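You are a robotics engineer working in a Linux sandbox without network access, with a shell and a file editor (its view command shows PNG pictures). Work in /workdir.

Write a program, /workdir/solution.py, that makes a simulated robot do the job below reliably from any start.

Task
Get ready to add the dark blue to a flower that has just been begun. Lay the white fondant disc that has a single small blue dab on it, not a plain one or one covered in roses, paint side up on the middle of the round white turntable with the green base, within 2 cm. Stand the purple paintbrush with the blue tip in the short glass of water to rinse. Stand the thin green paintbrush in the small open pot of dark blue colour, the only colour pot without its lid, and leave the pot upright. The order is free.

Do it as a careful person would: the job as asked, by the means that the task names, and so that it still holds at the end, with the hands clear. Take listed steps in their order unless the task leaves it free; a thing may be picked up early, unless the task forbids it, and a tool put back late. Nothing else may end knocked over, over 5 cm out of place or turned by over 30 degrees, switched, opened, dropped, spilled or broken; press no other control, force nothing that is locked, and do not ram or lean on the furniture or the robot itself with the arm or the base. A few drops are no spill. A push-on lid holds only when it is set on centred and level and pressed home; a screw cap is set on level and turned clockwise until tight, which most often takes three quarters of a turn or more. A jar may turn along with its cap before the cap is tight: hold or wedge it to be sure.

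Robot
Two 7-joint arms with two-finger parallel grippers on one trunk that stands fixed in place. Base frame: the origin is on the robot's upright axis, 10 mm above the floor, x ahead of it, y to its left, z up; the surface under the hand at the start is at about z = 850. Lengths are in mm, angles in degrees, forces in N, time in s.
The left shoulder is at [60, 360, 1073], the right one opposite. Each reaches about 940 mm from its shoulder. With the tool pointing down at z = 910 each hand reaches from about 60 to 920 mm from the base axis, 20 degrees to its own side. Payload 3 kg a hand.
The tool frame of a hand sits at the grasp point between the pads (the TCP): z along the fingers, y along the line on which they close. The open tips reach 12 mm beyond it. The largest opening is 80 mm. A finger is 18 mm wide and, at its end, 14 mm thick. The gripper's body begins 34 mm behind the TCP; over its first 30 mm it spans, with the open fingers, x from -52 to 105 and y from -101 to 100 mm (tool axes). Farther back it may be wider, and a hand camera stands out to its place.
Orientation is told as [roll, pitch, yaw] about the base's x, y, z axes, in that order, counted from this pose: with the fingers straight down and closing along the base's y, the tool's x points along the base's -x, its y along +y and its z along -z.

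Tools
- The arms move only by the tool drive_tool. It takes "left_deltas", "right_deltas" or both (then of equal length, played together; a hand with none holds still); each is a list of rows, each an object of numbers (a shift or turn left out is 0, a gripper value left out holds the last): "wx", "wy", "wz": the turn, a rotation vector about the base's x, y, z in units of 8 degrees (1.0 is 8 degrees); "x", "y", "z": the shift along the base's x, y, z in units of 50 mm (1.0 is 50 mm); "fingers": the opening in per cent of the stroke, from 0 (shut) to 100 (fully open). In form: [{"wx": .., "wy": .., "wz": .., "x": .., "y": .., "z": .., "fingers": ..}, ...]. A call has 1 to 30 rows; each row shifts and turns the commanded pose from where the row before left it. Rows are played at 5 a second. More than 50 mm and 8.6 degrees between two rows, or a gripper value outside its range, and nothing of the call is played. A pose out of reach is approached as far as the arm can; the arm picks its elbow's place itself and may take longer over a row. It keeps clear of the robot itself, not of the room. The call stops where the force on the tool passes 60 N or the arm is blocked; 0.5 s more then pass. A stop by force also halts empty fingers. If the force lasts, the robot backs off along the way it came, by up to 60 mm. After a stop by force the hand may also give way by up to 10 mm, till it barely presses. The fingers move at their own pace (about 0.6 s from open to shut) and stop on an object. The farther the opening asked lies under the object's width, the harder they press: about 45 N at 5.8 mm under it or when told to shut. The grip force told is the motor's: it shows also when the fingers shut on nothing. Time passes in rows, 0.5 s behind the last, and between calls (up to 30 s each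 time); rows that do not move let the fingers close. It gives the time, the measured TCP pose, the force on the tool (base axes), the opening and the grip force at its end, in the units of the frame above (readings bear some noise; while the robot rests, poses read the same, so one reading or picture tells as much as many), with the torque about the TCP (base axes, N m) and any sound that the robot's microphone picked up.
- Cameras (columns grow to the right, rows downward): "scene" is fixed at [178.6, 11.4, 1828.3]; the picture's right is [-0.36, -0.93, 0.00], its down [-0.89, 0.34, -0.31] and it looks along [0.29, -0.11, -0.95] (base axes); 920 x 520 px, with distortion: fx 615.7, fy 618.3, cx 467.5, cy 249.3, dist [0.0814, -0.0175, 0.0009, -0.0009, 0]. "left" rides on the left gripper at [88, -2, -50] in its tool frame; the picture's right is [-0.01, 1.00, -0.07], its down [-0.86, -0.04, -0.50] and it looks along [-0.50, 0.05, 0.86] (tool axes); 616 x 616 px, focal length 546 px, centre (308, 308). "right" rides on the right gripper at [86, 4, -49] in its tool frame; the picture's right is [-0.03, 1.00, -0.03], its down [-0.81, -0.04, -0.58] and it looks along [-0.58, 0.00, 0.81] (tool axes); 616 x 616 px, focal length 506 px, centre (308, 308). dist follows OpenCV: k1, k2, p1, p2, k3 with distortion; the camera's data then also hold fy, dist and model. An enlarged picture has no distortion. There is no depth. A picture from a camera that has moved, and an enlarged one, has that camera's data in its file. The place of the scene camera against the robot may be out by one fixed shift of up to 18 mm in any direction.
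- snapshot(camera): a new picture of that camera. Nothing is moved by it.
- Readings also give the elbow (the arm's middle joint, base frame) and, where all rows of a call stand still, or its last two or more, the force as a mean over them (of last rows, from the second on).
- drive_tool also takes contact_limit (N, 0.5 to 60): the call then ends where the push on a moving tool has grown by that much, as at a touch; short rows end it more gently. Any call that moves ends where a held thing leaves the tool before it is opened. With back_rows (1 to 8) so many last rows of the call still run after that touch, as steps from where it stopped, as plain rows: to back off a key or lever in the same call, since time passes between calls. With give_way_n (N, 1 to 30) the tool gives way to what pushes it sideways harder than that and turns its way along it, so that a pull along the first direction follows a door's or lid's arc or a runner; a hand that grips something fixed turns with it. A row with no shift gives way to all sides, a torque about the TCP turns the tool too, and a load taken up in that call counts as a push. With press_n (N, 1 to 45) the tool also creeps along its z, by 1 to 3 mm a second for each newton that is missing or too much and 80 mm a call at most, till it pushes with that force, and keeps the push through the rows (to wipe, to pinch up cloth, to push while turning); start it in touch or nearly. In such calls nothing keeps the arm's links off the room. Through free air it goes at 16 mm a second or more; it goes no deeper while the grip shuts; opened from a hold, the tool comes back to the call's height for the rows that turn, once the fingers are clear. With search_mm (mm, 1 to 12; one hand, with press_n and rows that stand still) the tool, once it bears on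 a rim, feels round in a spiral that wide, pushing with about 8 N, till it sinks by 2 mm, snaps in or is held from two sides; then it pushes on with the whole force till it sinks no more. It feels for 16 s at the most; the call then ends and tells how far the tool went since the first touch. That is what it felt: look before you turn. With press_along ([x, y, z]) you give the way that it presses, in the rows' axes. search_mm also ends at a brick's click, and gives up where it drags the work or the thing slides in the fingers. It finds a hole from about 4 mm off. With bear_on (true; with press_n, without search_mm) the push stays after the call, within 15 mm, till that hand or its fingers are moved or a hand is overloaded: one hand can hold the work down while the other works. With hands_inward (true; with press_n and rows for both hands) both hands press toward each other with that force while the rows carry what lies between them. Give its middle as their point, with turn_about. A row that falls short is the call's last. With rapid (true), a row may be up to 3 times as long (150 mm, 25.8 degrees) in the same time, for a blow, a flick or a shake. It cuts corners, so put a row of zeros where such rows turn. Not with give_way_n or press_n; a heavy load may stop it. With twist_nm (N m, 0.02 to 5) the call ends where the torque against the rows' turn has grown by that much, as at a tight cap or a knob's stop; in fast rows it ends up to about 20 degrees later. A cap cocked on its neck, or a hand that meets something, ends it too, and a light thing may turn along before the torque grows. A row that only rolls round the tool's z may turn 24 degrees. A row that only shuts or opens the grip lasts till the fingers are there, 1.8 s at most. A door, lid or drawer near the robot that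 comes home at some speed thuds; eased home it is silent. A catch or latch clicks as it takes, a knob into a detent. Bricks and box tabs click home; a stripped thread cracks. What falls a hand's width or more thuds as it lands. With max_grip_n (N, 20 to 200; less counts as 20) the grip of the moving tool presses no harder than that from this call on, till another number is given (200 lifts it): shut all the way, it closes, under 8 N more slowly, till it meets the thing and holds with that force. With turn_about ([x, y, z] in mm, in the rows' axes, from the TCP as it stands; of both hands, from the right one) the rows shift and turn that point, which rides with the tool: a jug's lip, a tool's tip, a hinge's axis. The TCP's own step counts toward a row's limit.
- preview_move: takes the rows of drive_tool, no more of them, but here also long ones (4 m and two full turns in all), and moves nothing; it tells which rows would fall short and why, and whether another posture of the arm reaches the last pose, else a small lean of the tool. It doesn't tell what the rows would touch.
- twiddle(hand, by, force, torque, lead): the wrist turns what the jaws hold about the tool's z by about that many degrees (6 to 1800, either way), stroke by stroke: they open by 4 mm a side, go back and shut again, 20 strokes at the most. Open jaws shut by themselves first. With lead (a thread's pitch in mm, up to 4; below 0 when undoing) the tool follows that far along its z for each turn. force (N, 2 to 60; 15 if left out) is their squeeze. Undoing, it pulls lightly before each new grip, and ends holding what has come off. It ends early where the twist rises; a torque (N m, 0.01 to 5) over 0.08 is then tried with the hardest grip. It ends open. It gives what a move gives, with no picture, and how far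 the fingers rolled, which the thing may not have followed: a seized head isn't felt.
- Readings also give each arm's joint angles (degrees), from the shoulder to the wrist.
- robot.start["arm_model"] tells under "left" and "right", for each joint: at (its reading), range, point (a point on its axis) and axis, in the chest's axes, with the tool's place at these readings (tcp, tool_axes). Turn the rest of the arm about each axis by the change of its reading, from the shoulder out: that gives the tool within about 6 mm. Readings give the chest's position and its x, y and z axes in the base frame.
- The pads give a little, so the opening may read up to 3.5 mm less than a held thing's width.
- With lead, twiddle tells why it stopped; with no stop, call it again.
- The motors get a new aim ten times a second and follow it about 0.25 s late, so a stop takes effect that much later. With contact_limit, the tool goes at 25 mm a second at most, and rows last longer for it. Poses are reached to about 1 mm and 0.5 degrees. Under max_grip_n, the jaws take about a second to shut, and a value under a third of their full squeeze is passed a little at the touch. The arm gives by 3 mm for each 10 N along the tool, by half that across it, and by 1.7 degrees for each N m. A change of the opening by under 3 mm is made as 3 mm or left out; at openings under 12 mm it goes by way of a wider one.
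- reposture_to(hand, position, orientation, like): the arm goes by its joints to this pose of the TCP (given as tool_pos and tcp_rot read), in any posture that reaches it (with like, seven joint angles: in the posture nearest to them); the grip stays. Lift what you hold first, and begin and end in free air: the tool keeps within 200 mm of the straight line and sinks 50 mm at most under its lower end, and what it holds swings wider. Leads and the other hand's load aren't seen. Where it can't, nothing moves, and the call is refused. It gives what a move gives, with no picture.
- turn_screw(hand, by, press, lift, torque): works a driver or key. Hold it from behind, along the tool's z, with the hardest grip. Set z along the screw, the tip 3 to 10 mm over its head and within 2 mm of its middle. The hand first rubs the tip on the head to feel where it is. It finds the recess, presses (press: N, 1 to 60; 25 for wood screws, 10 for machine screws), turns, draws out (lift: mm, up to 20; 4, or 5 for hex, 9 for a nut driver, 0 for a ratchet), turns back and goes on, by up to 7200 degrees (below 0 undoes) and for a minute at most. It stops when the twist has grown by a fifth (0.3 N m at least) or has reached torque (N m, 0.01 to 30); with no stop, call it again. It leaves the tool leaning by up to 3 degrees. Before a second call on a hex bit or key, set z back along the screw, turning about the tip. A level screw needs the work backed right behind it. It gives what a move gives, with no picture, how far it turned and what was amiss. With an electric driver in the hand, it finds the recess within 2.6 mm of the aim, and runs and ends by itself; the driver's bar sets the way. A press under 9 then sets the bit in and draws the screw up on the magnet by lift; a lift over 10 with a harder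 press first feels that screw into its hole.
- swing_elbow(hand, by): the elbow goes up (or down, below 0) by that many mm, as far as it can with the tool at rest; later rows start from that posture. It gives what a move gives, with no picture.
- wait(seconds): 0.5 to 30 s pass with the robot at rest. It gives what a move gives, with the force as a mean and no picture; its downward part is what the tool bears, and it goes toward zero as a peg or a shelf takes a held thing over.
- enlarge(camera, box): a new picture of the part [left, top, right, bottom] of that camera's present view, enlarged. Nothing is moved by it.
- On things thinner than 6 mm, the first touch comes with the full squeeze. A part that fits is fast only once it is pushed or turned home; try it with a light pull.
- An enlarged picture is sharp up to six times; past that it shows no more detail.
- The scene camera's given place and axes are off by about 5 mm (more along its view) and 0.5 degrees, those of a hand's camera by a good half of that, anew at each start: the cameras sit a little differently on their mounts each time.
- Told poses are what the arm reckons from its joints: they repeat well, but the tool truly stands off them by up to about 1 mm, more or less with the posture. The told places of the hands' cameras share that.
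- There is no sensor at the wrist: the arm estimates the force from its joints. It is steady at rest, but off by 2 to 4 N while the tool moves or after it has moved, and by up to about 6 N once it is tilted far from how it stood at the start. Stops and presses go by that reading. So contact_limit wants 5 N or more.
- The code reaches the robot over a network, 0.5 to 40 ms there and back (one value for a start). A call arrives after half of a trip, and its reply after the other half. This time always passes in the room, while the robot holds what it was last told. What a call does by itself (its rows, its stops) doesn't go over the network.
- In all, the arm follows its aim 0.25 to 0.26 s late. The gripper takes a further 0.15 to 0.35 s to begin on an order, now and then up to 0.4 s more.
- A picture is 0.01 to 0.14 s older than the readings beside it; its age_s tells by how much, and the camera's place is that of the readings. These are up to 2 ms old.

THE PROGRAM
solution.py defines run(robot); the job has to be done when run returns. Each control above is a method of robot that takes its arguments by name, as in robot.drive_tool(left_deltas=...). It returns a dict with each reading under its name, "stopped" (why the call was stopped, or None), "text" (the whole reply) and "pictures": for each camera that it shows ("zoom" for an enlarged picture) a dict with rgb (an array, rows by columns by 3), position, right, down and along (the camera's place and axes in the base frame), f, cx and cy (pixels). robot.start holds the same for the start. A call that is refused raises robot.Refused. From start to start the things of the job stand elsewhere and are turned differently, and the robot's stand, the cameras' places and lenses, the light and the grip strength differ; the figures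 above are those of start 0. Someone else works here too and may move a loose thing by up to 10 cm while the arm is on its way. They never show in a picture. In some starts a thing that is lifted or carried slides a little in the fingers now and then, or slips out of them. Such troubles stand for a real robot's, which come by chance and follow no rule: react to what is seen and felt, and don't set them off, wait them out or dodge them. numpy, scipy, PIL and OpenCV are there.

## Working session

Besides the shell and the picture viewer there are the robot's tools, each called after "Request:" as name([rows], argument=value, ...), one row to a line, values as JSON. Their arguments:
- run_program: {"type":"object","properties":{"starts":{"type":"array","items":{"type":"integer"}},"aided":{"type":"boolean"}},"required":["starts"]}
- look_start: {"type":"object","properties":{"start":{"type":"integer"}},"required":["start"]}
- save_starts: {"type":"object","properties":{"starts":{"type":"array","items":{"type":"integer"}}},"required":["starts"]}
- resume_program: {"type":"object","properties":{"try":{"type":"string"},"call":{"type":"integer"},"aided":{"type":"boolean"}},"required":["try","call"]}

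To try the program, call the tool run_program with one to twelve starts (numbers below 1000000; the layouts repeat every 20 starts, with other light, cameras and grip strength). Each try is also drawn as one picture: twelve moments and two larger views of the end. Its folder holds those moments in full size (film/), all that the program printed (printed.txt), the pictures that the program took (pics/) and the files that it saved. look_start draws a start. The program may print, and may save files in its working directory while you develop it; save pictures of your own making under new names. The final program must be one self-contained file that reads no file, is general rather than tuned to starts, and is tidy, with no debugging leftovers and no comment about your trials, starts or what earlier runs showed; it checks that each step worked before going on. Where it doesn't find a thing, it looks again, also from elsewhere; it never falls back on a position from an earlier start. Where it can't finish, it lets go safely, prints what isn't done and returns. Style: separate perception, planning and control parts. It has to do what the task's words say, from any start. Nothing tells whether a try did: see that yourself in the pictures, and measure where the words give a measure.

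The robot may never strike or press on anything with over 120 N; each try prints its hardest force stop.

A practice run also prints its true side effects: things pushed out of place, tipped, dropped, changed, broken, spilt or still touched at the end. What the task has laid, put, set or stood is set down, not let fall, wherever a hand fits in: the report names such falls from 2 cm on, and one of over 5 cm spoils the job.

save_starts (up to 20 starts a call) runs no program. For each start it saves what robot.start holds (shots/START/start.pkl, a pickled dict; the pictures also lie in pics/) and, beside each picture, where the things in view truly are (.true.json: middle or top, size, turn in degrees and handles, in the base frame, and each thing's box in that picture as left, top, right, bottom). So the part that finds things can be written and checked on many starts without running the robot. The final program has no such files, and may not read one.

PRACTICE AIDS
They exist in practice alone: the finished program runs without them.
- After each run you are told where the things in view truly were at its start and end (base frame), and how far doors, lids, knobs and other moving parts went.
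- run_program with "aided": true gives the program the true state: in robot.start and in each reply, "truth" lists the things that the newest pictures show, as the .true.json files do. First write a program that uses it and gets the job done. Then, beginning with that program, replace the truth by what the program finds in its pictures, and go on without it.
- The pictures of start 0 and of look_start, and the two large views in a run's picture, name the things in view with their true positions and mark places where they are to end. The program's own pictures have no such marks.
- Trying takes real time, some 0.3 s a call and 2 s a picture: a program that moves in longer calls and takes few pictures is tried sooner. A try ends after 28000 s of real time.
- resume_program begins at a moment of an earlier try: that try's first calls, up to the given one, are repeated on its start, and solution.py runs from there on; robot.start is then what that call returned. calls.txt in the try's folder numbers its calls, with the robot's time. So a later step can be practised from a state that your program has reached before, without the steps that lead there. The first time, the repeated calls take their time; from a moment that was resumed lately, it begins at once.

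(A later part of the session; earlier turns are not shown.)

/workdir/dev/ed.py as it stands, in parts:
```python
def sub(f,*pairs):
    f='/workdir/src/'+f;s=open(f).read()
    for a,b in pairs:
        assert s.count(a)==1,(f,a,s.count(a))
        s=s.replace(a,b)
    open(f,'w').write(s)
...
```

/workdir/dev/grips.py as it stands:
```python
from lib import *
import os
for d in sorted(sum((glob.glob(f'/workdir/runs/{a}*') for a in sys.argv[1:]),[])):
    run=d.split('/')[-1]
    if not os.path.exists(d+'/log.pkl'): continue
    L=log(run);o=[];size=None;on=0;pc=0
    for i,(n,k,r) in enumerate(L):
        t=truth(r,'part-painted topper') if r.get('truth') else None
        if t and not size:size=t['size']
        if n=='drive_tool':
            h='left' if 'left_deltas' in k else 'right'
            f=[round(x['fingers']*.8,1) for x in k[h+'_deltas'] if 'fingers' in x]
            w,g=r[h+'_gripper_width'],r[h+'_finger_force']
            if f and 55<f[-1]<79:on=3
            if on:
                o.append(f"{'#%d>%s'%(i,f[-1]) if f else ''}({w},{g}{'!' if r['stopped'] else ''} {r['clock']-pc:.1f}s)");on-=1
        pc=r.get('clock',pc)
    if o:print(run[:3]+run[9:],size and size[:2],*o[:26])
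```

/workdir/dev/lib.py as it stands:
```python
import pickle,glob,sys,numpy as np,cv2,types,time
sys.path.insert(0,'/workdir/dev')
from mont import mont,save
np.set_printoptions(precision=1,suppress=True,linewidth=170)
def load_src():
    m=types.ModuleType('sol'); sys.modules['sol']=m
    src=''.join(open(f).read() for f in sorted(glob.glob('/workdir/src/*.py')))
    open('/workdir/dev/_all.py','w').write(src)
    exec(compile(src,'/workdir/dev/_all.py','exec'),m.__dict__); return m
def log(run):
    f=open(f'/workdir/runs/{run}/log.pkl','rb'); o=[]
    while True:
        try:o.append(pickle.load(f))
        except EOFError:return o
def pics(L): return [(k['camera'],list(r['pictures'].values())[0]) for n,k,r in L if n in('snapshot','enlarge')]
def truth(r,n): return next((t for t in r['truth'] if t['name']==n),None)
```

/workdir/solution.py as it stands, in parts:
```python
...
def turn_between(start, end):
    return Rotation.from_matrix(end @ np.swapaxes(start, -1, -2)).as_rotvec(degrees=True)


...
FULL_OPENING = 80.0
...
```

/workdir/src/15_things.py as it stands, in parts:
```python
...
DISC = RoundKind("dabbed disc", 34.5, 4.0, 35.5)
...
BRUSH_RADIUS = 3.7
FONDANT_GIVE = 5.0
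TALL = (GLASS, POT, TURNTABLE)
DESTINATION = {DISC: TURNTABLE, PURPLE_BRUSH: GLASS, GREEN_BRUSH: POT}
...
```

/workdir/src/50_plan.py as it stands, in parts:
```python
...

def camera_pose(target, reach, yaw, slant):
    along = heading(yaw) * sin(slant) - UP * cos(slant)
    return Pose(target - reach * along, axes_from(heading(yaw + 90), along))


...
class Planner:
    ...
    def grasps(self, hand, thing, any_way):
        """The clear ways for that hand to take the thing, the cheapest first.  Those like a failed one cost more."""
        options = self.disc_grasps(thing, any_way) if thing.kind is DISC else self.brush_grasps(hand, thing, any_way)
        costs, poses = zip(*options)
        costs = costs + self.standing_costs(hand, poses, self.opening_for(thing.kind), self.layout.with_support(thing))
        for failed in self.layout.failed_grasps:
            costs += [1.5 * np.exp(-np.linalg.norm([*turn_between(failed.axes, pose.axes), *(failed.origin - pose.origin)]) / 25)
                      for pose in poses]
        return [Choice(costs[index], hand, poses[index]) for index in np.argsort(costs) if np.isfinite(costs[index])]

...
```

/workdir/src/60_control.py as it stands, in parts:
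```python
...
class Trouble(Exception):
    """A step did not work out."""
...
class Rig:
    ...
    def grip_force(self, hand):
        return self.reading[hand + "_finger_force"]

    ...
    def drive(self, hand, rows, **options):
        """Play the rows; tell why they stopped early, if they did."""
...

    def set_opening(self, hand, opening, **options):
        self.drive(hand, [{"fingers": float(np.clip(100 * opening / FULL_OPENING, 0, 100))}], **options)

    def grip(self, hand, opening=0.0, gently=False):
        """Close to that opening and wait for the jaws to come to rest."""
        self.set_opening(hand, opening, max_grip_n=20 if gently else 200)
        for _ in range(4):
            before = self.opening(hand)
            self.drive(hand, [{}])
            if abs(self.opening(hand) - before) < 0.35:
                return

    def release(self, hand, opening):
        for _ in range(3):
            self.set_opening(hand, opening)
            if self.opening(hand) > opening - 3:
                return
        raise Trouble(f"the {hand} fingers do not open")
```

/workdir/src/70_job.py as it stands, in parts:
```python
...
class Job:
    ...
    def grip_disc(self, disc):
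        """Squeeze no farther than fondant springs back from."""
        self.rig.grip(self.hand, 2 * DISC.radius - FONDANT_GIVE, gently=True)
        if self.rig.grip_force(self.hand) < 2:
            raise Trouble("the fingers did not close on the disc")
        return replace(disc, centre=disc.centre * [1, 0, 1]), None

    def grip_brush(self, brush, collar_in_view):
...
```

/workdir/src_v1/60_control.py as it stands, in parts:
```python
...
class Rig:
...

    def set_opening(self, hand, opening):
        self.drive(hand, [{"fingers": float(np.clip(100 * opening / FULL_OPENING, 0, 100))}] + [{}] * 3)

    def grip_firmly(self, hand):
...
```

```bash
cd /workdir/runs && for d in 016_* 017_* 018_* 019_* 020_* 021_* 022_*; do echo == $d; grep '#' $d/out.txt | cut -c1-260; done; cd ../dev; python grips.py 023 024 | cut -c1-330
```

```text
== 016_start10
  # y157 64>65.9/12.0 65.8/11.1 | end [0, 0, 0] 0 65.8/11.7
  # y103 63>65.3/18.1 65.3/17.9 | end [-1, -1, 0] 1 65.3/18.2
  # y50 64.5>65.4/5.8 65.4/6.1   # | FAIL stopped in row 6 (left hand): the held thing left the tool; the comman 64.0/0.1
  # y14 63.5>62.1/34.0! 62.1/34.0 | end [1, -1, 0] 0 62.1/34.2
  # y111 64>64.7/3.9 64.9/4.1 | end [0, 0, 1] 0 64.9/3.6
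  # y51 63>65.1/14.8 65.1/14.6 | end [0, 0, 0] 0 65.1/14.7
== 016_start14
  # y52 64>65.1/4.1 65.1/4.3 | end [0, 1, 0] 0 65.1/3.8
  # y88 63>65.5/9.7 65.5/9.6 | end [0, 0, 0] 0 65.5/9.3
  # y130 64.5>66.2/5.4 66.2/5.3 | end [0, 0, 0] 0 66.2/5.4
  # y166 63.5>65.1/6.8 65.1/6.6 | end [0, -1, -1] 0 65.1/6.7
  # y16 64>65.1/3.3 65.1/3.7 | end [0, 0, 0] 0 65.1/3.7
  # y86 63>64.4/4.7 64.4/3.9 | end [0, 0, 0] 0 64.4/4.2
  # y50 64.5>65.9/5.9 65.9/6.4 | end [0, -1, 0] 0 65.9/6.0
  # y21 63.5>65.9/9.1 65.9/9.3 | end [-1, 0, 0] 0 65.9/9.1
  # y123 64>64.8/2.7 64.8/2.6 | end [1, -1, -1] 0 64.4/2.4
== 016_start19
  # y175 64>65.3/4.1 65.3/4.7 | end [0, -1, 1] 0 65.3/4.4
  # y49 63>64.3/5.1 64.3/4.7   # | FAIL stopped in row 10 (left hand): the held thing left the tool; the comma 63.0/0.2
  # y63 64.5>65.1/4.1 65.1/4.7   # | FAIL stopped in row 17 (right hand): the held thing left the tool; the comm 64.0/0.1
  # y108 63.5>63.4/4.4! 63.4/4.3 | end [0, 0, 0] 0 63.4/4.4
  # y144 64>64.6/2.9 64.8/2.7   # | FAIL stopped in row 11 (right hand): the held thing left the tool; the comm 64.0/0.0
  # y51 63>65.0/7.6 65.0/6.9 | end [1, 0, 1] 1 65.0/6.7
  # y5 64.5>64.8/3.2 64.6/1.3!   # | FAIL stopped in row 12 (right hand): the held thing left the tool; the comm 64.3/0.1
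== 016_start9
  # y65 64>65.4/4.2 65.4/4.4 | end [-1, 0, 3] 2 65.2/4.0
  # y176 63>64.8/5.9 64.8/5.7 | end [0, 0, 0] 0 64.8/5.8
  # y50 64.5>66.2/4.5 66.2/5.4 | end [1, 0, 0] 0 65.6/6.0
  # y116 63.5>64.4/2.8 64.4/2.5 | end [0, 0, 1] 0 64.4/3.1
== 017_start19
== 018_start10
  # moved
  # y24 up-1.5 dz0.0 F4 64.9/7.0! 64.9/7.4 [0. 0.]   # | FAIL stopped in row 10 (left hand): the held thing 63.2/0.0
  # y25 up0.4 dz0.0 F1 61.9/33.6! 61.8/33.2 [0. 0.] [0. 0.] [0. 0.] 61.8/32.2
  # y25 up-1.5 dz0.0 F3 64.7/10.3 64.7/9.4 [0. 0.]   # | FAIL stopped in row 9 (left hand): the held thing  62.3/0.0
  # y114 up-1.5 dz-0.1 F4 65.7/14.1 65.7/14.5 [-0.   0.1] [-0.   0.2] [-0.   0.1] 65.7/14.8
  # y114 up0.4 dz0.0 F1 65.8/13.8 65.8/14.2 [-0.   0.1] [-0.   0.1] [-0.   0.1] 65.8/13.6
  # y113 up-1.5 dz0.0 F4 65.7/14.8 65.7/13.8 [-0.  0.] [-0.  0.] [-0.  0.] 65.7/15.3
  # y113 up0.4 dz0.1 F2 65.1/19.1 65.7/14.5 [-0.  -0.1] [-0.  -0.1] [ 0.  -0.1] 65.7/15.0
== 018_start19
  # y175 up-1.5 dz0.1 F2 65.3/4.8 65.3/4.7 [0.1 0.1] [0. 0.] [0.1 0. ] 65.1/5.1
  # y175 up0.4 dz0.0 F2 65.1/4.3 65.1/4.4 [0.1 0.1] [-10.3   0.6] [-9.9  0.5] 63.8/0.0
  # y175 up-1.5 dz0.0 F5 65.3/5.3 65.3/4.8 [-0.2 -0.2] [-0.2 -0.2] [-0.3 -0.3] 65.1/3.9
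  # y176 up0.4 dz-0.1 F1 63.2/0.1! 63.8/1.8 [0.1 0.1] [0.1 0.1] [0.2 0.1] 63.8/2.0
  # moved
  # | FAIL the left hand fell short of its pose 79.8/0.1
  # | FAIL the left hand fell short of its pose 79.8/0.1
  # y178 up-1.5 dz0.0 F4 64.3/1.8 64.3/2.7 [nan nan] [nan nan] [-8.3  4. ] 64.0/0.1
  # y177 up0.4 dz0.0 F0 62.7/3.4 62.7/3.8 [-0.  0.] [-0.  0.] [-0.  0.] 62.7/3.8
== 018_start5
  # y63 up-1.5 dz-0.2 F2 63.3/8.7! 63.3/8.4 [-0.1  0.1] [-0.1  0.1] [-0.2  0.2] 63.3/8.7
  # y63 up0.4 dz0.1 F-1 56.7/19.4! 63.6/0.2 [-15.    1.2] [-11.1   1. ] [-10.4   0.4] 63.6/0.1
  # | FAIL the dabbed disc is not under the hand 79.8/0.1
  # y60 up0.4 dz0.1 F-1 63.6/0.1 63.6/0.0 [-15.4   0.6] [-10.8   1.5] [-11.    0.6] 63.6/0.1
  # y102 up-1.5 dz0.0 F2 63.0/4.3! 63.0/4.4 [-0.   0.1] [ 0.  -0.1] [ 0.  -0.1] 63.0/4.7
  # y102 up0.4 dz0.0 F-1 62.7/4.6! 62.7/5.1 [ 0.  -0.2] [-0.1  0.3] [-0.1  0.3] 62.7/5.0
  # y102 up-1.5 dz0.0 F-0 63.0/4.2! 63.0/3.9 [ 0.  -0.1] [-0. -0.] [ 0.  -0.1] 63.0/3.5
  # y102 up0.4 dz0.0 F-2 62.7/4.8! 62.7/5.5 [-0.1  0.2] [-0.   0.1] [-0.1  0.3] 62.7/5.4
  # y150 up-1.5 dz0.0 F1 63.9/10.9 63.9/10.9 [0. 0.] [0. 0.] [ 0. -0.] 63.9/10.6
  # y154 up0.4 dz0.0 F-1 63.9/0.1! 63.9/0.1 [-14.8  -1.2] [-10.8  -0.6] [-10.7  -1. ] 63.9/0.0
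  # y154 up-1.5 dz0.0 F2 63.9/0.1 63.9/0.0 [-15.3  -1.2] [-12.2  -1.2] [-11.8  -1.5] 63.9/0.1
  # y153 up0.4 dz0.0 F0 63.9/0.0 63.9/0.0 [-16.4  -2.1] [-12.   -1.4] [-11.8  -1.1] 63.9/0.2
== 019_start10
  # from80: 67>67.0/0@1.1  66.5>66.4/1@1.1  66>66.4/1@1.1  66>66.4/2@1.1  65.5>65.9/3@2.1  65.5>65.1/6@1.3  65>62.1/28!@1.3,65.7/4@1.6  64.5>65.0/6@1.1  
  # from+10: 67>67.1/0@1.1  66.5>66.4/2@1.1  66>66.4/2@1.0  66>62.5/25@0.9,66.6/1@1.2  65.5>62.5/29@0.9,66.0/3@1.3  65.5>65.1/6@1.3  65>65.1/5@0.9  64.5>65.3/6@0.9  
  # from+6.2: 67>67.1/1@0.9  66.5>66.4/1@1.1  66>66.4/2@1.1  66>66.4/1@1.0  65.5>65.9/2@1.9  65.5>65.1/6@0.9  65>62.1/28!@1.5,65.7/4@1.3  64.5>64.9/6@0.9  
  # shift: 67>67.0/1@1.1  66.5>66.4/2@1.2  66>66.4/2@1.3  66>66.4/2@1.3  65.5>65.9/2@1.8  65.5>65.1/6@1.5  65>62.1/30!@1.2,65.3/3@1.8  64.5>65.3/5@1.3  
  # ramp: 67>67.1/0@1.5  66.5>66.4/2@1.3  66>66.4/0@2.0,66.0/3@1.2  66>66.4/0@2.1,66.0/2@1.2  65.5>65.9/3@1.1  65.5>62.8/29@1.3,66.0/2@1.2  65>62.1/29!@1.3,65.7/4@1.5  64.5>64.9/7@1.3  
  # maxgrip: 67>67.0/0@1.6  66.5>68.0/0@1.3  66>68.1/0@1.5,65.8/3@1.2  66>67.9/0@1.5,65.7/3@1.3  65.5>65.3/8@1.5,65.0/7@0.7  65.5>68.0/0@1.7,65.8/4@1.2  65>65.7/4@1.6  64.5>64.9/7@1.5  
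== 020_start5
  # 67: 68.4/1@1.5  68.1/0@1.5  
  # 65: 64.2/6!@2.0  64.2/5!@1.7  64.2/5!@1.8  64.2/5!@2.0  64.5/5!@1.8  64.2/5!@2.0  64.5/6@1.5  
  # 64.5: 64.2/8@1.5,63.9/6!@0.4  63.9/6!@1.9  64.2/6!@2.1  64.2/5@1.5  64.2/5@1.6  64.2/5@1.6  64.5/6@1.5,64.2/5!@0.6  
  # 64: 64.2/5@1.8  64.2/6!@2.0  64.2/6!@2.2  64.2/5!@2.0  64.2/6!@2.0  63.9/7!@2.2  64.2/6!@2.2  
== 021_start10
  # 67: 67.3/0@1.5  67.1/0@1.5  
  # 65: 65.3/7@1.7,62.1/29!@0.5  65.3/9@1.5,62.1/28!@0.5  62.1/29!@2.0,65.7/4@1.5  62.1/29!@2.1,65.7/4@1.6  62.1/28!@2.1,65.7/4@1.6  65.7/4@1.7  65.7/4@1.7  
  # 64.5: 65.0/8@1.3,62.0/30!@0.6  65.3/5@1.5  65.3/5@1.5  62.1/30!@1.9  65.3/5@1.5  65.3/5@1.5  65.3/6@1.7  
  # 64: 64.7/8@1.5  65.1/6@1.3  64.7/8@1.9  65.3/6@1.5  64.7/8@1.7  65.1/6@1.3  64.7/8@2.1  
== 022_start0
  # y88 65.4/10.2@1.9 65.4/10.1 | 0 0
  # y142 65.2/10.4@1.5 65.2/10.0 | 1 0
  # y77 65.0/3.6@1.5 65.0/4.0 | 0 0
  # y114 64.3/3.9@1.5 64.3/3.4 | 1 0
== 022_start14
  # y52 65.5/4.5@1.4 65.1/4.2 | 0 0
  # y88 65.5/9.8@1.4 65.9/7.0 | 0 0
  # y130 65.9/8.9@1.3 65.5/8.4 | 0 0
  # y167 65.1/6.4@1.6 65.1/6.5 | 0 0
  # y17 65.1/4.3@1.3 65.1/3.6 | 0 0
  # y86 64.8/3.8@1.4 64.8/3.3 | 0 0
  # y45 65.5/6.9@2.2 65.5/7.1 | 1 0
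  # y123 64.8/2.7@1.3 64.8/2.9 | 0 0
  # y15 65.5/8.9@1.4 65.5/9.0 | 0 0
== 022_start19
  # y175 65.0/4.4@1.4 65.0/4.9 | 0 0
  # y49 64.5/11.5@1.3 61.8/27.1! | 14 0
  # y85 65.0/5.4@1.3 65.0/4.9   # | FAIL stopped in row 6 (le 63.7/0.3
  # y63 65.0/4.4@1.3 65.0/5.2 | 1 0
  # y93 64.6/2.9@1.5 64.6/3.2 | 1 0
  # y129 63.8/4.3!@1.7 63.7/3.6 | 0 0
== 022_start21
  # y30 64.4/9.3@2.2 64.4/8.8 | 0 0
  # y60 65.1/9.7@1.9 65.1/9.3 | 0 0
  # y120 65.9/16.0@1.7 65.5/17.7 | 1 0
  # y153 65.5/14.5@2.0 65.5/14.2 | 0 0
  # y13 65.5/17.4@1.9 65.5/17.3   # | FAIL stopped in row 9 (ri 63.3/0.0
  # y44 65.9/14.6@1.7 65.5/14.8 | 0 0
  # y80 64.4/9.5@1.7 64.4/9.9 | 0 0
== 022_start5
  # y63 65.1/0.1@1.7 65.1/0.1 Traceback (most recent call last):
02310 [68.0, 70.0] #33>64.0(65.5,6.6 1.6s) (65.5,6.8 0.7s) (65.3,5.5 1.7s)
02313 [68.0, 70.0] #33>64.0(65.8,7.5 1.4s) (66.0,8.0 0.7s) (65.8,7.5 1.7s)
02319 [68.0, 70.0] #34>64.0(65.1,5.2 1.4s) (65.1,4.9 0.7s) (65.0,4.7 1.7s)
02321 [68.0, 70.0] #33>64.0(64.4,8.8 2.2s) (64.4,8.9 0.7s) (64.4,8.4 1.7s)
02333 [68.0, 70.0] #33>64.0(64.6,4.8 1.6s) (64.6,5.4 0.7s) (64.6,5.1 1.7s)
02339 [68.0, 70.0] #34>64.0(65.0,4.6 1.6s) (65.0,4.7 0.7s) (65.0,3.9 1.8s)
02424 [68.0, 70.0] #33>64.0(65.1,7.6 1.7s) (65.1,7.5 0.7s) (65.1,7.4 1.7s) #38>64.0(64.0,0.1 0.7s) (64.0,0.2 1.5s) (64.0,0.1 3.0s) #51>64.0(65.1,11.1 2.1s) (65.1,10.6 0.7s) (65.1,9.7 1.7s)
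02425 [68.0, 70.0] #33>64.0(65.5,9.8 1.8s) (65.5,9.3 0.7s) (65.5,9.8 1.7s) #38>64.0(65.0,0.1 1.3s) (65.0,0.1 1.6s) (65.0,0.1 2.9s) #53>64.0(65.3,6.8 1.8s) (65.3,7.2 0.8s) (65.3,7.0 1.7s)
02427 [68.0, 70.0] #44>64.0(64.9,6.5 2.0s) (64.9,5.9 0.7s) (64.8,6.1 1.7s) #49>64.0(64.8,0.0 1.5s) (64.8,0.1 1.5s) (64.8,0.0 3.4s) #64>64.0(56.8,16.0! 2.1s) (64.0,0.1 0.7s) (64.0,0.0 0.7s) #80>64.0(65.2,0.1 1.8s) (65.2,0.1 0.7s) #82>80.0(80.0,0.0 1.5s) #95>64.0(63.6,4.7 1.6s) (63.6,4.5! 0.8s) (63.6,5.0 1.7s)
02428 [68.0, 70.0] #46>64.0(64.6,9.5 2.4s) (64.6,9.8 0.7s) (64.6,9.5 1.7s) #51>64.0(63.7,0.0 1.7s) (63.7,0.1 1.5s) (63.7,0.0 2.3s)
02430 [68.0, 70.0] #43>64.0(65.1,12.9 2.0s) (65.1,12.8 0.7s) (65.1,13.2 1.8s) #48>64.0(65.1,0.0 1.7s) (65.1,0.1 1.6s) (65.1,0.0 2.9s) #63>64.0(65.1,13.0 1.8s) (65.1,11.6 0.8s) (65.1,12.1 1.7s)
02432 [68.0, 70.0] #33>64.0(65.6,15.1 1.5s) (65.6,15.1 0.7s) (65.6,15.1 1.7s) #38>64.0(63.6,0.0 1.5s) (63.6,0.1 1.5s) (63.6,0.1 3.7s) #53>64.0(64.9,7.7 1.7s) (64.9,7.3 0.7s) (64.9,7.6 1.7s)
```

```bash
cd /workdir/dev && cat ed.py && python - <<'E'
from ed import *
sub('15_things.py',("FONDANT_GIVE = 5.0\n","FONDANT_SQUEEZES = (1.5, 3.5, 4.7)   # openings under the disc's width, within what fondant springs back from\n"))
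sub('60_control.py',('''    def set_opening(self, hand, opening, **options):
        self.drive(hand, [{"fingers": float(np.clip(100 * opening / FULL_OPENING, 0, 100))}], **options)
''','''    def set_opening(self, hand, opening):
        self.drive(hand, [{"fingers": float(np.clip(100 * opening / FULL_OPENING, 0, 100))}])
'''),('def grip(self, hand, opening=0.0, gently=False):','def grip(self, hand, opening=0.0):'),('self.set_opening(hand, opening, max_grip_n=20 if gently else 200)','self.set_opening(hand, opening)'))
sub('70_job.py',('''        """Squeeze no farther than fondant springs back from."""
        self.rig.grip(self.hand, 2 * DISC.radius - FONDANT_GIVE, gently=True)
        if self.rig.grip_force(self.hand) < 2:
            raise Trouble("the fingers did not close on the disc")
        return replace(disc, centre=disc.centre * [1, 0, 1]), None
''','''        """Find the lightest squeeze that holds.  The jaws make no small steps, so each one starts from open."""
        for squeeze in FONDANT_SQUEEZES:
            self.rig.grip(self.hand, 2 * DISC.radius - squeeze)
            if self.rig.grip_force(self.hand) > 2:
                return replace(disc, centre=disc.centre * [1, 0, 1]), None
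            self.rig.release(self.hand, FULL_OPENING)
        raise Trouble("the fingers did not close on the disc")
'''))
sub('50_plan.py',('''            costs += [1.5 * np.exp(-np.linalg.norm([*turn_between(failed.axes, pose.axes), *(failed.origin - pose.origin)]) / 25)
                      for pose in poses]
''','''            costs += [1.5 * grasp_likeness(failed, pose) for pose in poses]
'''),('''def camera_pose(target''','''def grasp_likeness(one, other):
    """1 for two grasps that put the fingers in the same places, falling to 0 as they differ."""
    angle = np.degrees(np.arccos(min(1, *np.abs((one.axes * other.axes).sum(0)))))
    return np.exp(-np.hypot(angle, np.linalg.norm(one.origin - other.origin)) / 25)


def camera_pose(target'''))
E
cd /workdir; sh dev/build.sh log; python -m pyflakes solution.py 2>/dev/null | head; python -c "import ast;ast.parse(open('solution.py').read())"; cat dev/sm.py dev/build.sh
```

```text
def sub(f,*pairs):
    f='/workdir/src/'+f;s=open(f).read()
    for a,b in pairs:
        assert s.count(a)==1,(f,a,s.count(a))
        s=s.replace(a,b)
    open(f,'w').write(s)
def between(f,a,b,new):
    f='/workdir/src/'+f;s=open(f).read();i=s.index(a);j=s.index(b,i) if b else len(s);open(f,'w').write(s[:i]+new+s[j:])
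1836 solution.py
from cal import *
def tb(t,k):
    u=S.heading(t['yaw'])*S.sin(t['tilt'])+S.UP*S.cos(t['tilt'])
    return S.Brush(k,np.array(t['centre'])+u*(k.handle-k.head)/2,u)
for d in sorted(sum((glob.glob(f'/workdir/runs/{a}*') for a in sys.argv[1:]),[]),key=lambda d:(d.split('_')[0],int(d.split('start')[1].split('_')[0]))):
    run=d.split('/')[-1];L=log(run);o=[run];T={};prevw={};gmax=0;fmax=0
    for i,(n,k,r) in enumerate(L):
        old=dict(T)
        for t in (r.get('truth') or [])[::-1]:
            if not(t['name']=='gel colour pot' and t['centre'][0]>780):T[t['name']]=t
        if n!='drive_tool':continue
        h='left' if 'left_deltas' in k else 'right';w=r[h+'_gripper_width']
        fmax=max(fmax,np.linalg.norm(r[h+'_contact_force']))
        if w>50:gmax=max(gmax,r[h+'_finger_force'])
        if r['stopped'] and not(k.get('contact_limit')==6 and 'as much as' in r['stopped']) and 'fingers' not in k[h+'_deltas'][0]:o.append(f"[#{i} {r['stopped'][25:70]}]")
        if T and prevw.get(h,80)<9<w and old['green liner brush']['tilt']>130 and np.linalg.norm(np.array(r[h+'_tool_pos'])-old['green liner brush']['centre'])<60:
            t=old['green liner brush'];b=tb(t,S.GREEN_BRUSH);p=old['gel colour pot']
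            o.append(f"rel L{180-t['tilt']} tip{S.level_gap(b.tip,p['centre']):.1f} z{b.tip[2]-p['foot_top_z'][0]:.1f} pt{p['tilt']}")
        prevw[h]=w
    if T:
        p0=truth(L[0][2],'gel colour pot');p=T['gel colour pot']
        o.append(f"| disc {S.level_gap(T['part-painted topper']['centre'],T['turntable plate']['centre']):.0f} green {180-T['green liner brush']['tilt']} purple {180-T['purple paintbrush']['tilt']}"+(f" pot {S.level_gap(p['centre'],p0['centre']):.0f}mm {S.wrap(p['yaw']-p0['yaw']):.0f}deg" if p0 else ''))
    o.append(f"grip {gmax} F {fmax:.0f}")
    print(*o)
    for l in open(d+'/out.txt'):
        if not l.startswith(('  #','Done')):print('     ',l[:150].rstrip())
cd /workdir; cat src/*.py > solution.py; [ "$1" = log ] && cat dev/tracer.py dev/recorder.py >> solution.py; python3 -c "import ast;ast.parse(open('/workdir/solution.py').read())"; wc -l solution.py
```

Request:
run_program(starts=[10,19,27,5,14,9,34,36], aided=true)

```text
start 10: the program ran to its end; ended at 239 s after 135 calls; force stops 0; side effects: none; picture: runs/026_start10/film.png
truly, at the start (base frame, mm): part-painted topper middle [454.0, -67.0, 855.0], turned 155.0 degrees; turntable top top [467.0, -324.0, 903.0], turned -93.0 degrees; purple paintbrush middle [667.0, -133.0, 857.0], turned -60.0 degrees; water glass middle [685.0, -283.0, 893.0], turned 12.0 degrees; green liner brush middle [493.0, 201.0, 857.0], turned -93.0 degrees; gel colour pot middle [367.0, -164.0, 871.0], turned 90.0 degrees; turntable plate middle [467.0, -324.0, 897.0], turned to -0.0 degrees (shut 0.0, open 360.0); paint palette middle [746.0, 70.0, 860.0], turned -112.0 degrees; plain topper middle [703.0, -92.0, 855.0], turned -141.0 degrees; fondant lump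 middle [652.0, 308.0, 864.0]; orange wash brush middle [628.0, -434.0, 857.0], turned 176.0 degrees; white lid middle [870.0, -47.0, 887.0], turned -79.0 degrees; pink lid middle [846.0, -104.0, 887.0], turned -96.0 degrees; cocktail stick middle [769.0, 292.0, 858.0], turned -32.0 degrees; cocktail stick middle [781.0, 284.0, 858.0], turned -31.0 degrees
truly, at the end (base frame, mm): part-painted topper middle [465.0, -321.0, 905.0], turned 159.0 degrees; turntable top top [467.0, -324.0, 903.0], turned -93.0 degrees; purple paintbrush middle [700.0, -272.0, 922.0], turned -134.0 degrees; water glass middle [685.0, -283.0, 893.0], turned 12.0 degrees; green liner brush middle [353.0, -185.0, 913.0], turned 76.0 degrees; gel colour pot middle [368.0, -163.0, 871.0], turned 92.0 degrees; turntable plate middle [467.0, -324.0, 897.0], turned to -0.3 degrees (shut 0.0, open 360.0); icing turntable middle [467.0, -324.0, 872.0], turned -93.0 degrees
truly, parts that move: turntable plate turns from 0 (shut) to 360 (open) degrees: -0 at the start, -0.3 to -0 on the way, -0.3 at the end
Done: dabbed disc to turntable
Done: purple brush to water glass
Done: green brush to open colour pot

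start 19: the program ran to its end; ended at 236 s after 135 calls; force stops 0; side effects: none; picture: runs/026_start19/film.png
truly, at the start (base frame, mm): part-painted topper middle [568.0, -171.0, 854.0], turned 113.0 degrees; turntable top top [494.0, -333.0, 901.0], turned -93.0 degrees; purple paintbrush middle [696.0, -143.0, 855.0], turned -60.0 degrees; water glass middle [685.0, -386.0, 891.0], turned -80.0 degrees; green liner brush middle [524.0, 192.0, 855.0], turned -93.0 degrees; gel colour pot middle [562.0, 6.0, 869.0], turned 158.0 degrees; turntable plate middle [494.0, -333.0, 896.0], turned to -0.0 degrees (shut 0.0, open 360.0)
truly, at the end (base frame, mm): part-painted topper middle [495.0, -333.0, 904.0], turned 96.0 degrees; turntable top top [495.0, -333.0, 901.0], turned -92.0 degrees; purple paintbrush middle [694.0, -402.0, 921.0], turned 113.0 degrees; water glass middle [685.0, -386.0, 891.0], turned -80.0 degrees; green liner brush middle [560.0, -21.0, 913.0], turned 75.0 degrees; gel colour pot middle [563.0, 8.0, 869.0], turned 157.0 degrees; turntable plate middle [495.0, -333.0, 896.0], turned to 0.7 degrees (shut 0.0, open 360.0); icing turntable middle [495.0, -333.0, 870.0], turned -93.0 degrees
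truly, parts that move: turntable plate turns from 0 (shut) to 360 (open) degrees: -0 at the start, -0 to 0.7 on the way, 0.7 at the end
Done: dabbed disc to turntable
Done: purple brush to water glass
Done: green brush to open colour pot

start 27: the program ran to its end; ended at 221 s after 127 calls; force stops 0; side effects: none; picture: runs/026_start27/film.png
truly, at the start (base frame, mm): part-painted topper middle [498.0, 47.0, 863.0], turned 6.0 degrees; turntable top top [464.0, -348.0, 911.0], turned -93.0 degrees; purple paintbrush middle [664.0, -155.0, 865.0], turned -59.0 degrees; water glass middle [630.0, -362.0, 901.0], turned -179.0 degrees; green liner brush middle [488.0, 178.0, 865.0], turned -93.0 degrees; gel colour pot middle [482.0, -51.0, 879.0], turned 157.0 degrees; turntable plate middle [464.0, -348.0, 906.0], turned to -0.0 degrees (shut 0.0, open 360.0); orange wash brush middle [626.0, -456.0, 865.0], turned 176.0 degrees; pink dusting brush middle [630.0, -502.0, 865.0], turned 172.0 degrees
truly, at the end (base frame, mm): part-painted topper middle [465.0, -345.0, 913.0], turned 6.0 degrees; turntable top top [464.0, -348.0, 911.0], turned -93.0 degrees; purple paintbrush middle [641.0, -377.0, 931.0], turned 117.0 degrees; water glass middle [630.0, -362.0, 901.0], turned -179.0 degrees; green liner brush middle [480.0, -78.0, 925.0], turned 76.0 degrees; gel colour pot middle [482.0, -50.0, 879.0], turned 156.0 degrees; turntable plate middle [464.0, -348.0, 906.0], turned to -0.0 degrees (shut 0.0, open 360.0); icing turntable middle [464.0, -348.0, 880.0], turned -93.0 degrees
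truly, parts that move: turntable plate turns from 0 (shut) to 360 (open) degrees: -0 at the start, -0 to -0 on the way, -0 at the end
Done: dabbed disc to turntable
Done: purple brush to water glass
Done: green brush to open colour pot

start 5: the program ran to its end; ended at 230 s after 130 calls; force stops 0; side effects: none; picture: runs/026_start5/film.png
truly, at the start (base frame, mm): part-painted topper middle [590.0, 62.0, 864.0], turned 27.0 degrees; turntable top top [530.0, -270.0, 912.0], turned -91.0 degrees; purple paintbrush middle [723.0, -71.0, 866.0], turned -57.0 degrees; water glass middle [555.0, -141.0, 902.0], turned -53.0 degrees; green liner brush middle [535.0, 256.0, 866.0], turned -91.0 degrees; gel colour pot middle [382.0, 248.0, 880.0], turned 131.0 degrees; turntable plate middle [530.0, -270.0, 907.0], turned to -0.0 degrees (shut 0.0, open 360.0); icing turntable middle [530.0, -270.0, 881.0], turned -91.0 degrees; orange wash brush middle [696.0, -373.0, 866.0], turned 178.0 degrees; gold dust pan middle [786.0, -215.0, 869.0], turned -69.0 degrees; pink dusting brush middle [701.0, -419.0, 866.0], turned 174.0 degrees; fondant lump middle [690.0, 369.0, 873.0]
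truly, at the end (base frame, mm): part-painted topper middle [534.0, -268.0, 914.0], turned 57.0 degrees; turntable top top [531.0, -271.0, 912.0], turned -90.0 degrees; purple paintbrush middle [558.0, -122.0, 932.0], turned -94.0 degrees; water glass middle [555.0, -141.0, 902.0], turned -53.0 degrees; green liner brush middle [356.0, 249.0, 927.0], turned 5.0 degrees; gel colour pot middle [383.0, 248.0, 880.0], turned 132.0 degrees; turntable plate middle [531.0, -271.0, 907.0], turned to 0.2 degrees (shut 0.0, open 360.0); icing turntable middle [531.0, -271.0, 881.0], turned -91.0 degrees
truly, parts that move: turntable plate turns from 0 (shut) to 360 (open) degrees: -0 at the start, -0 to 0.4 on the way, 0.2 at the end
Done: dabbed disc to turntable
Done: purple brush to water glass
Done: green brush to open colour pot

start 14: the program ran to its end; ended at 231 s after 135 calls; force stops 0; side effects: none; picture: runs/026_start14/film.png
truly, at the start (base frame, mm): part-painted topper middle [582.0, 38.0, 859.0], turned -112.0 degrees; turntable top top [497.0, -310.0, 907.0], turned -92.0 degrees; purple paintbrush middle [696.0, -116.0, 861.0], turned -59.0 degrees; water glass middle [571.0, -116.0, 897.0], turned 25.0 degrees; green liner brush middle [519.0, 216.0, 861.0], turned -92.0 degrees; gel colour pot middle [410.0, -182.0, 875.0], turned 68.0 degrees; turntable plate middle [497.0, -310.0, 901.0], turned to 0.0 degrees (shut 0.0, open 360.0); fondant lump middle [677.0, 324.0, 868.0]; orange wash brush middle [659.0, -418.0, 861.0], turned 177.0 degrees; paint palette middle [786.0, 94.0, 864.0], turned -93.0 degrees; cocktail stick middle [793.0, 274.0, 862.0], turned -60.0 degrees; cocktail stick middle [786.0, 287.0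, 862.0], turned -61.0 degrees; cocktail stick middle [800.0, 261.0, 862.0], turned -62.0 degrees; pink dusting brush middle [663.0, -464.0, 861.0], turned 173.0 degrees; cocktail stick middle [808.0, 247.0, 862.0], turned -60.0 degrees; stick dish middle [797.0, 268.0, 861.0], turned -151.0 degrees
truly, at the end (base frame, mm): part-painted topper middle [500.0, -308.0, 909.0], turned -112.0 degrees; turntable top top [497.0, -310.0, 907.0], turned -92.0 degrees; purple paintbrush middle [584.0, -129.0, 927.0], turned 143.0 degrees; water glass middle [571.0, -116.0, 897.0], turned 25.0 degrees; green liner brush middle [399.0, -206.0, 921.0], turned 49.0 degrees; gel colour pot middle [411.0, -181.0, 875.0], turned 67.0 degrees; turntable plate middle [497.0, -310.0, 901.0], turned to -0.1 degrees (shut 0.0, open 360.0); icing turntable middle [497.0, -310.0, 876.0], turned -92.0 degrees
truly, parts that move: turntable plate turns from 0 (shut) to 360 (open) degrees: 0 at the start, -0.1 to 0 on the way, -0.1 at the end
Done: dabbed disc to turntable
Done: purple brush to water glass
Done: green brush to open colour pot

start 9: the program ran to its end; ended at 224 s after 127 calls; force stops 0; side effects: none; picture: runs/026_start9/film.png
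truly, at the start (base frame, mm): part-painted topper middle [625.0, 20.0, 872.0], turned -83.0 degrees; turntable top top [443.0, -280.0, 919.0], turned -92.0 degrees; purple paintbrush middle [641.0, -86.0, 873.0], turned -59.0 degrees; water glass middle [517.0, -44.0, 909.0], turned -23.0 degrees; green liner brush middle [461.0, 245.0, 873.0], turned -92.0 degrees; gel colour pot middle [300.0, -136.0, 887.0], turned 62.0 degrees; turntable plate middle [443.0, -280.0, 914.0], turned to 0.0 degrees (shut 0.0, open 360.0); orange wash brush middle [606.0, -387.0, 873.0], turned 177.0 degrees; gold dust pan middle [732.0, -245.0, 876.0], turned -47.0 degrees; pink dusting brush middle [610.0, -433.0, 873.0], turned 173.0 degrees; purple lid middle [815.0, -228.0, 903.0], turned -81.0 degrees; red lid middle [834.0, -287.0, 903.0], turned -102.0 degrees; gel colour pot middle [815.0, -228.0, 887.0], turned -81.0 degrees; yellow lid middle [830.0, -171.0, 903.0], turned -85.0 degrees; plain topper middle [679.0, -55.0, 872.0], turned -140.0 degrees; gel colour pot middle [834.0, -287.0, 887.0], turned -102.0 degrees
truly, at the end (base frame, mm): part-painted topper middle [443.0, -282.0, 922.0], turned -83.0 degrees; turntable top top [443.0, -280.0, 919.0], turned -92.0 degrees; purple paintbrush middle [535.0, -51.0, 939.0], turned 161.0 degrees; water glass middle [517.0, -44.0, 909.0], turned -23.0 degrees; green liner brush middle [287.0, -160.0, 933.0], turned 61.0 degrees; gel colour pot middle [300.0, -135.0, 887.0], turned 61.0 degrees; turntable plate middle [443.0, -280.0, 914.0], turned to 0.2 degrees (shut 0.0, open 360.0); icing turntable middle [443.0, -280.0, 888.0], turned -92.0 degrees
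truly, parts that move: turntable plate turns from 0 (shut) to 360 (open) degrees: 0 at the start, 0 to 0.2 on the way, 0.2 at the end
Done: dabbed disc to turntable
Done: purple brush to water glass
Done: green brush to open colour pot

start 34: the program ran to its end; ended at 231 s after 135 calls; force stops 0; side effects: none; picture: runs/026_start34/film.png
truly, at the start (base frame, mm): part-painted topper middle [582.0, 38.0, 859.0], turned -112.0 degrees; turntable top top [497.0, -310.0, 907.0], turned -92.0 degrees; purple paintbrush middle [696.0, -116.0, 861.0], turned -59.0 degrees; water glass middle [571.0, -116.0, 897.0], turned 25.0 degrees; green liner brush middle [519.0, 216.0, 861.0], turned -92.0 degrees; gel colour pot middle [410.0, -182.0, 875.0], turned 68.0 degrees; paint palette middle [786.0, 94.0, 864.0], turned -93.0 degrees; turntable plate middle [497.0, -310.0, 901.0], turned to 0.0 degrees (shut 0.0, open 360.0); fondant lump middle [677.0, 324.0, 868.0]; cocktail stick middle [808.0, 247.0, 862.0], turned -60.0 degrees; cocktail stick middle [800.0, 261.0, 862.0], turned -62.0 degrees; cocktail stick middle [793.0, 274.0, 862.0], turned -60.0 degrees; stick dish middle [797.0, 268.0, 861.0], turned -151.0 degrees; cocktail stick middle [786.0, 287.0, 862.0], turned -61.0 degrees; plain topper middle [741.0, -78.0, 859.0], turned -128.0 degrees; white lid middle [898.0, -29.0, 891.0], turned -79.0 degrees
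truly, at the end (base frame, mm): part-painted topper middle [497.0, -308.0, 909.0], turned -112.0 degrees; turntable top top [497.0, -310.0, 907.0], turned -92.0 degrees; purple paintbrush middle [585.0, -128.0, 927.0], turned 144.0 degrees; water glass middle [571.0, -116.0, 897.0], turned 25.0 degrees; green liner brush middle [400.0, -205.0, 918.0], turned 48.0 degrees; gel colour pot middle [412.0, -179.0, 875.0], turned 66.0 degrees; turntable plate middle [497.0, -310.0, 901.0], turned to 0.1 degrees (shut 0.0, open 360.0); icing turntable middle [497.0, -310.0, 876.0], turned -92.0 degrees
truly, parts that move: turntable plate turns from 0 (shut) to 360 (open) degrees: 0 at the start, 0 to 0.1 on the way, 0.1 at the end
Done: dabbed disc to turntable
Done: purple brush to water glass
Done: green brush to open colour pot

start 36: the program ran to its end; ended at 235 s after 129 calls; force stops 0; side effects: none; picture: runs/026_start36/film.png
truly, at the start (base frame, mm): part-painted topper middle [623.0, 94.0, 869.0], turned -36.0 degrees; turntable top top [554.0, -265.0, 916.0], turned -86.0 degrees; purple paintbrush middle [731.0, -51.0, 870.0], turned -53.0 degrees; water glass middle [496.0, 125.0, 906.0], turned 78.0 degrees; green liner brush middle [519.0, 260.0, 870.0], turned -86.0 degrees; gel colour pot middle [416.0, -126.0, 884.0], turned 63.0 degrees; turntable plate middle [554.0, -265.0, 911.0], turned to -0.0 degrees (shut 0.0, open 360.0); orange wash brush middle [726.0, -355.0, 870.0], turned -177.0 degrees; gold dust pan middle [821.0, -208.0, 873.0], turned -56.0 degrees; pink dusting brush middle [735.0, -400.0, 870.0], turned 179.0 degrees; plain topper middle [770.0, -13.0, 869.0], turned -138.0 degrees
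truly, at the end (base frame, mm): part-painted topper middle [555.0, -264.0, 919.0], turned -36.0 degrees; turntable top top [554.0, -265.0, 916.0], turned -86.0 degrees; purple paintbrush middle [514.0, 125.0, 936.0], turned 179.0 degrees; water glass middle [496.0, 125.0, 906.0], turned 78.0 degrees; green liner brush middle [404.0, -149.0, 931.0], turned 55.0 degrees; gel colour pot middle [418.0, -124.0, 884.0], turned 62.0 degrees; turntable plate middle [554.0, -265.0, 911.0], turned to -0.1 degrees (shut 0.0, open 360.0); icing turntable middle [554.0, -265.0, 885.0], turned -86.0 degrees
truly, parts that move: turntable plate turns from 0 (shut) to 360 (open) degrees: -0 at the start, -0.1 to -0 on the way, -0.1 at the end
Done: dabbed disc to turntable
Done: purple brush to water glass
Done: green brush to open colour pot
```

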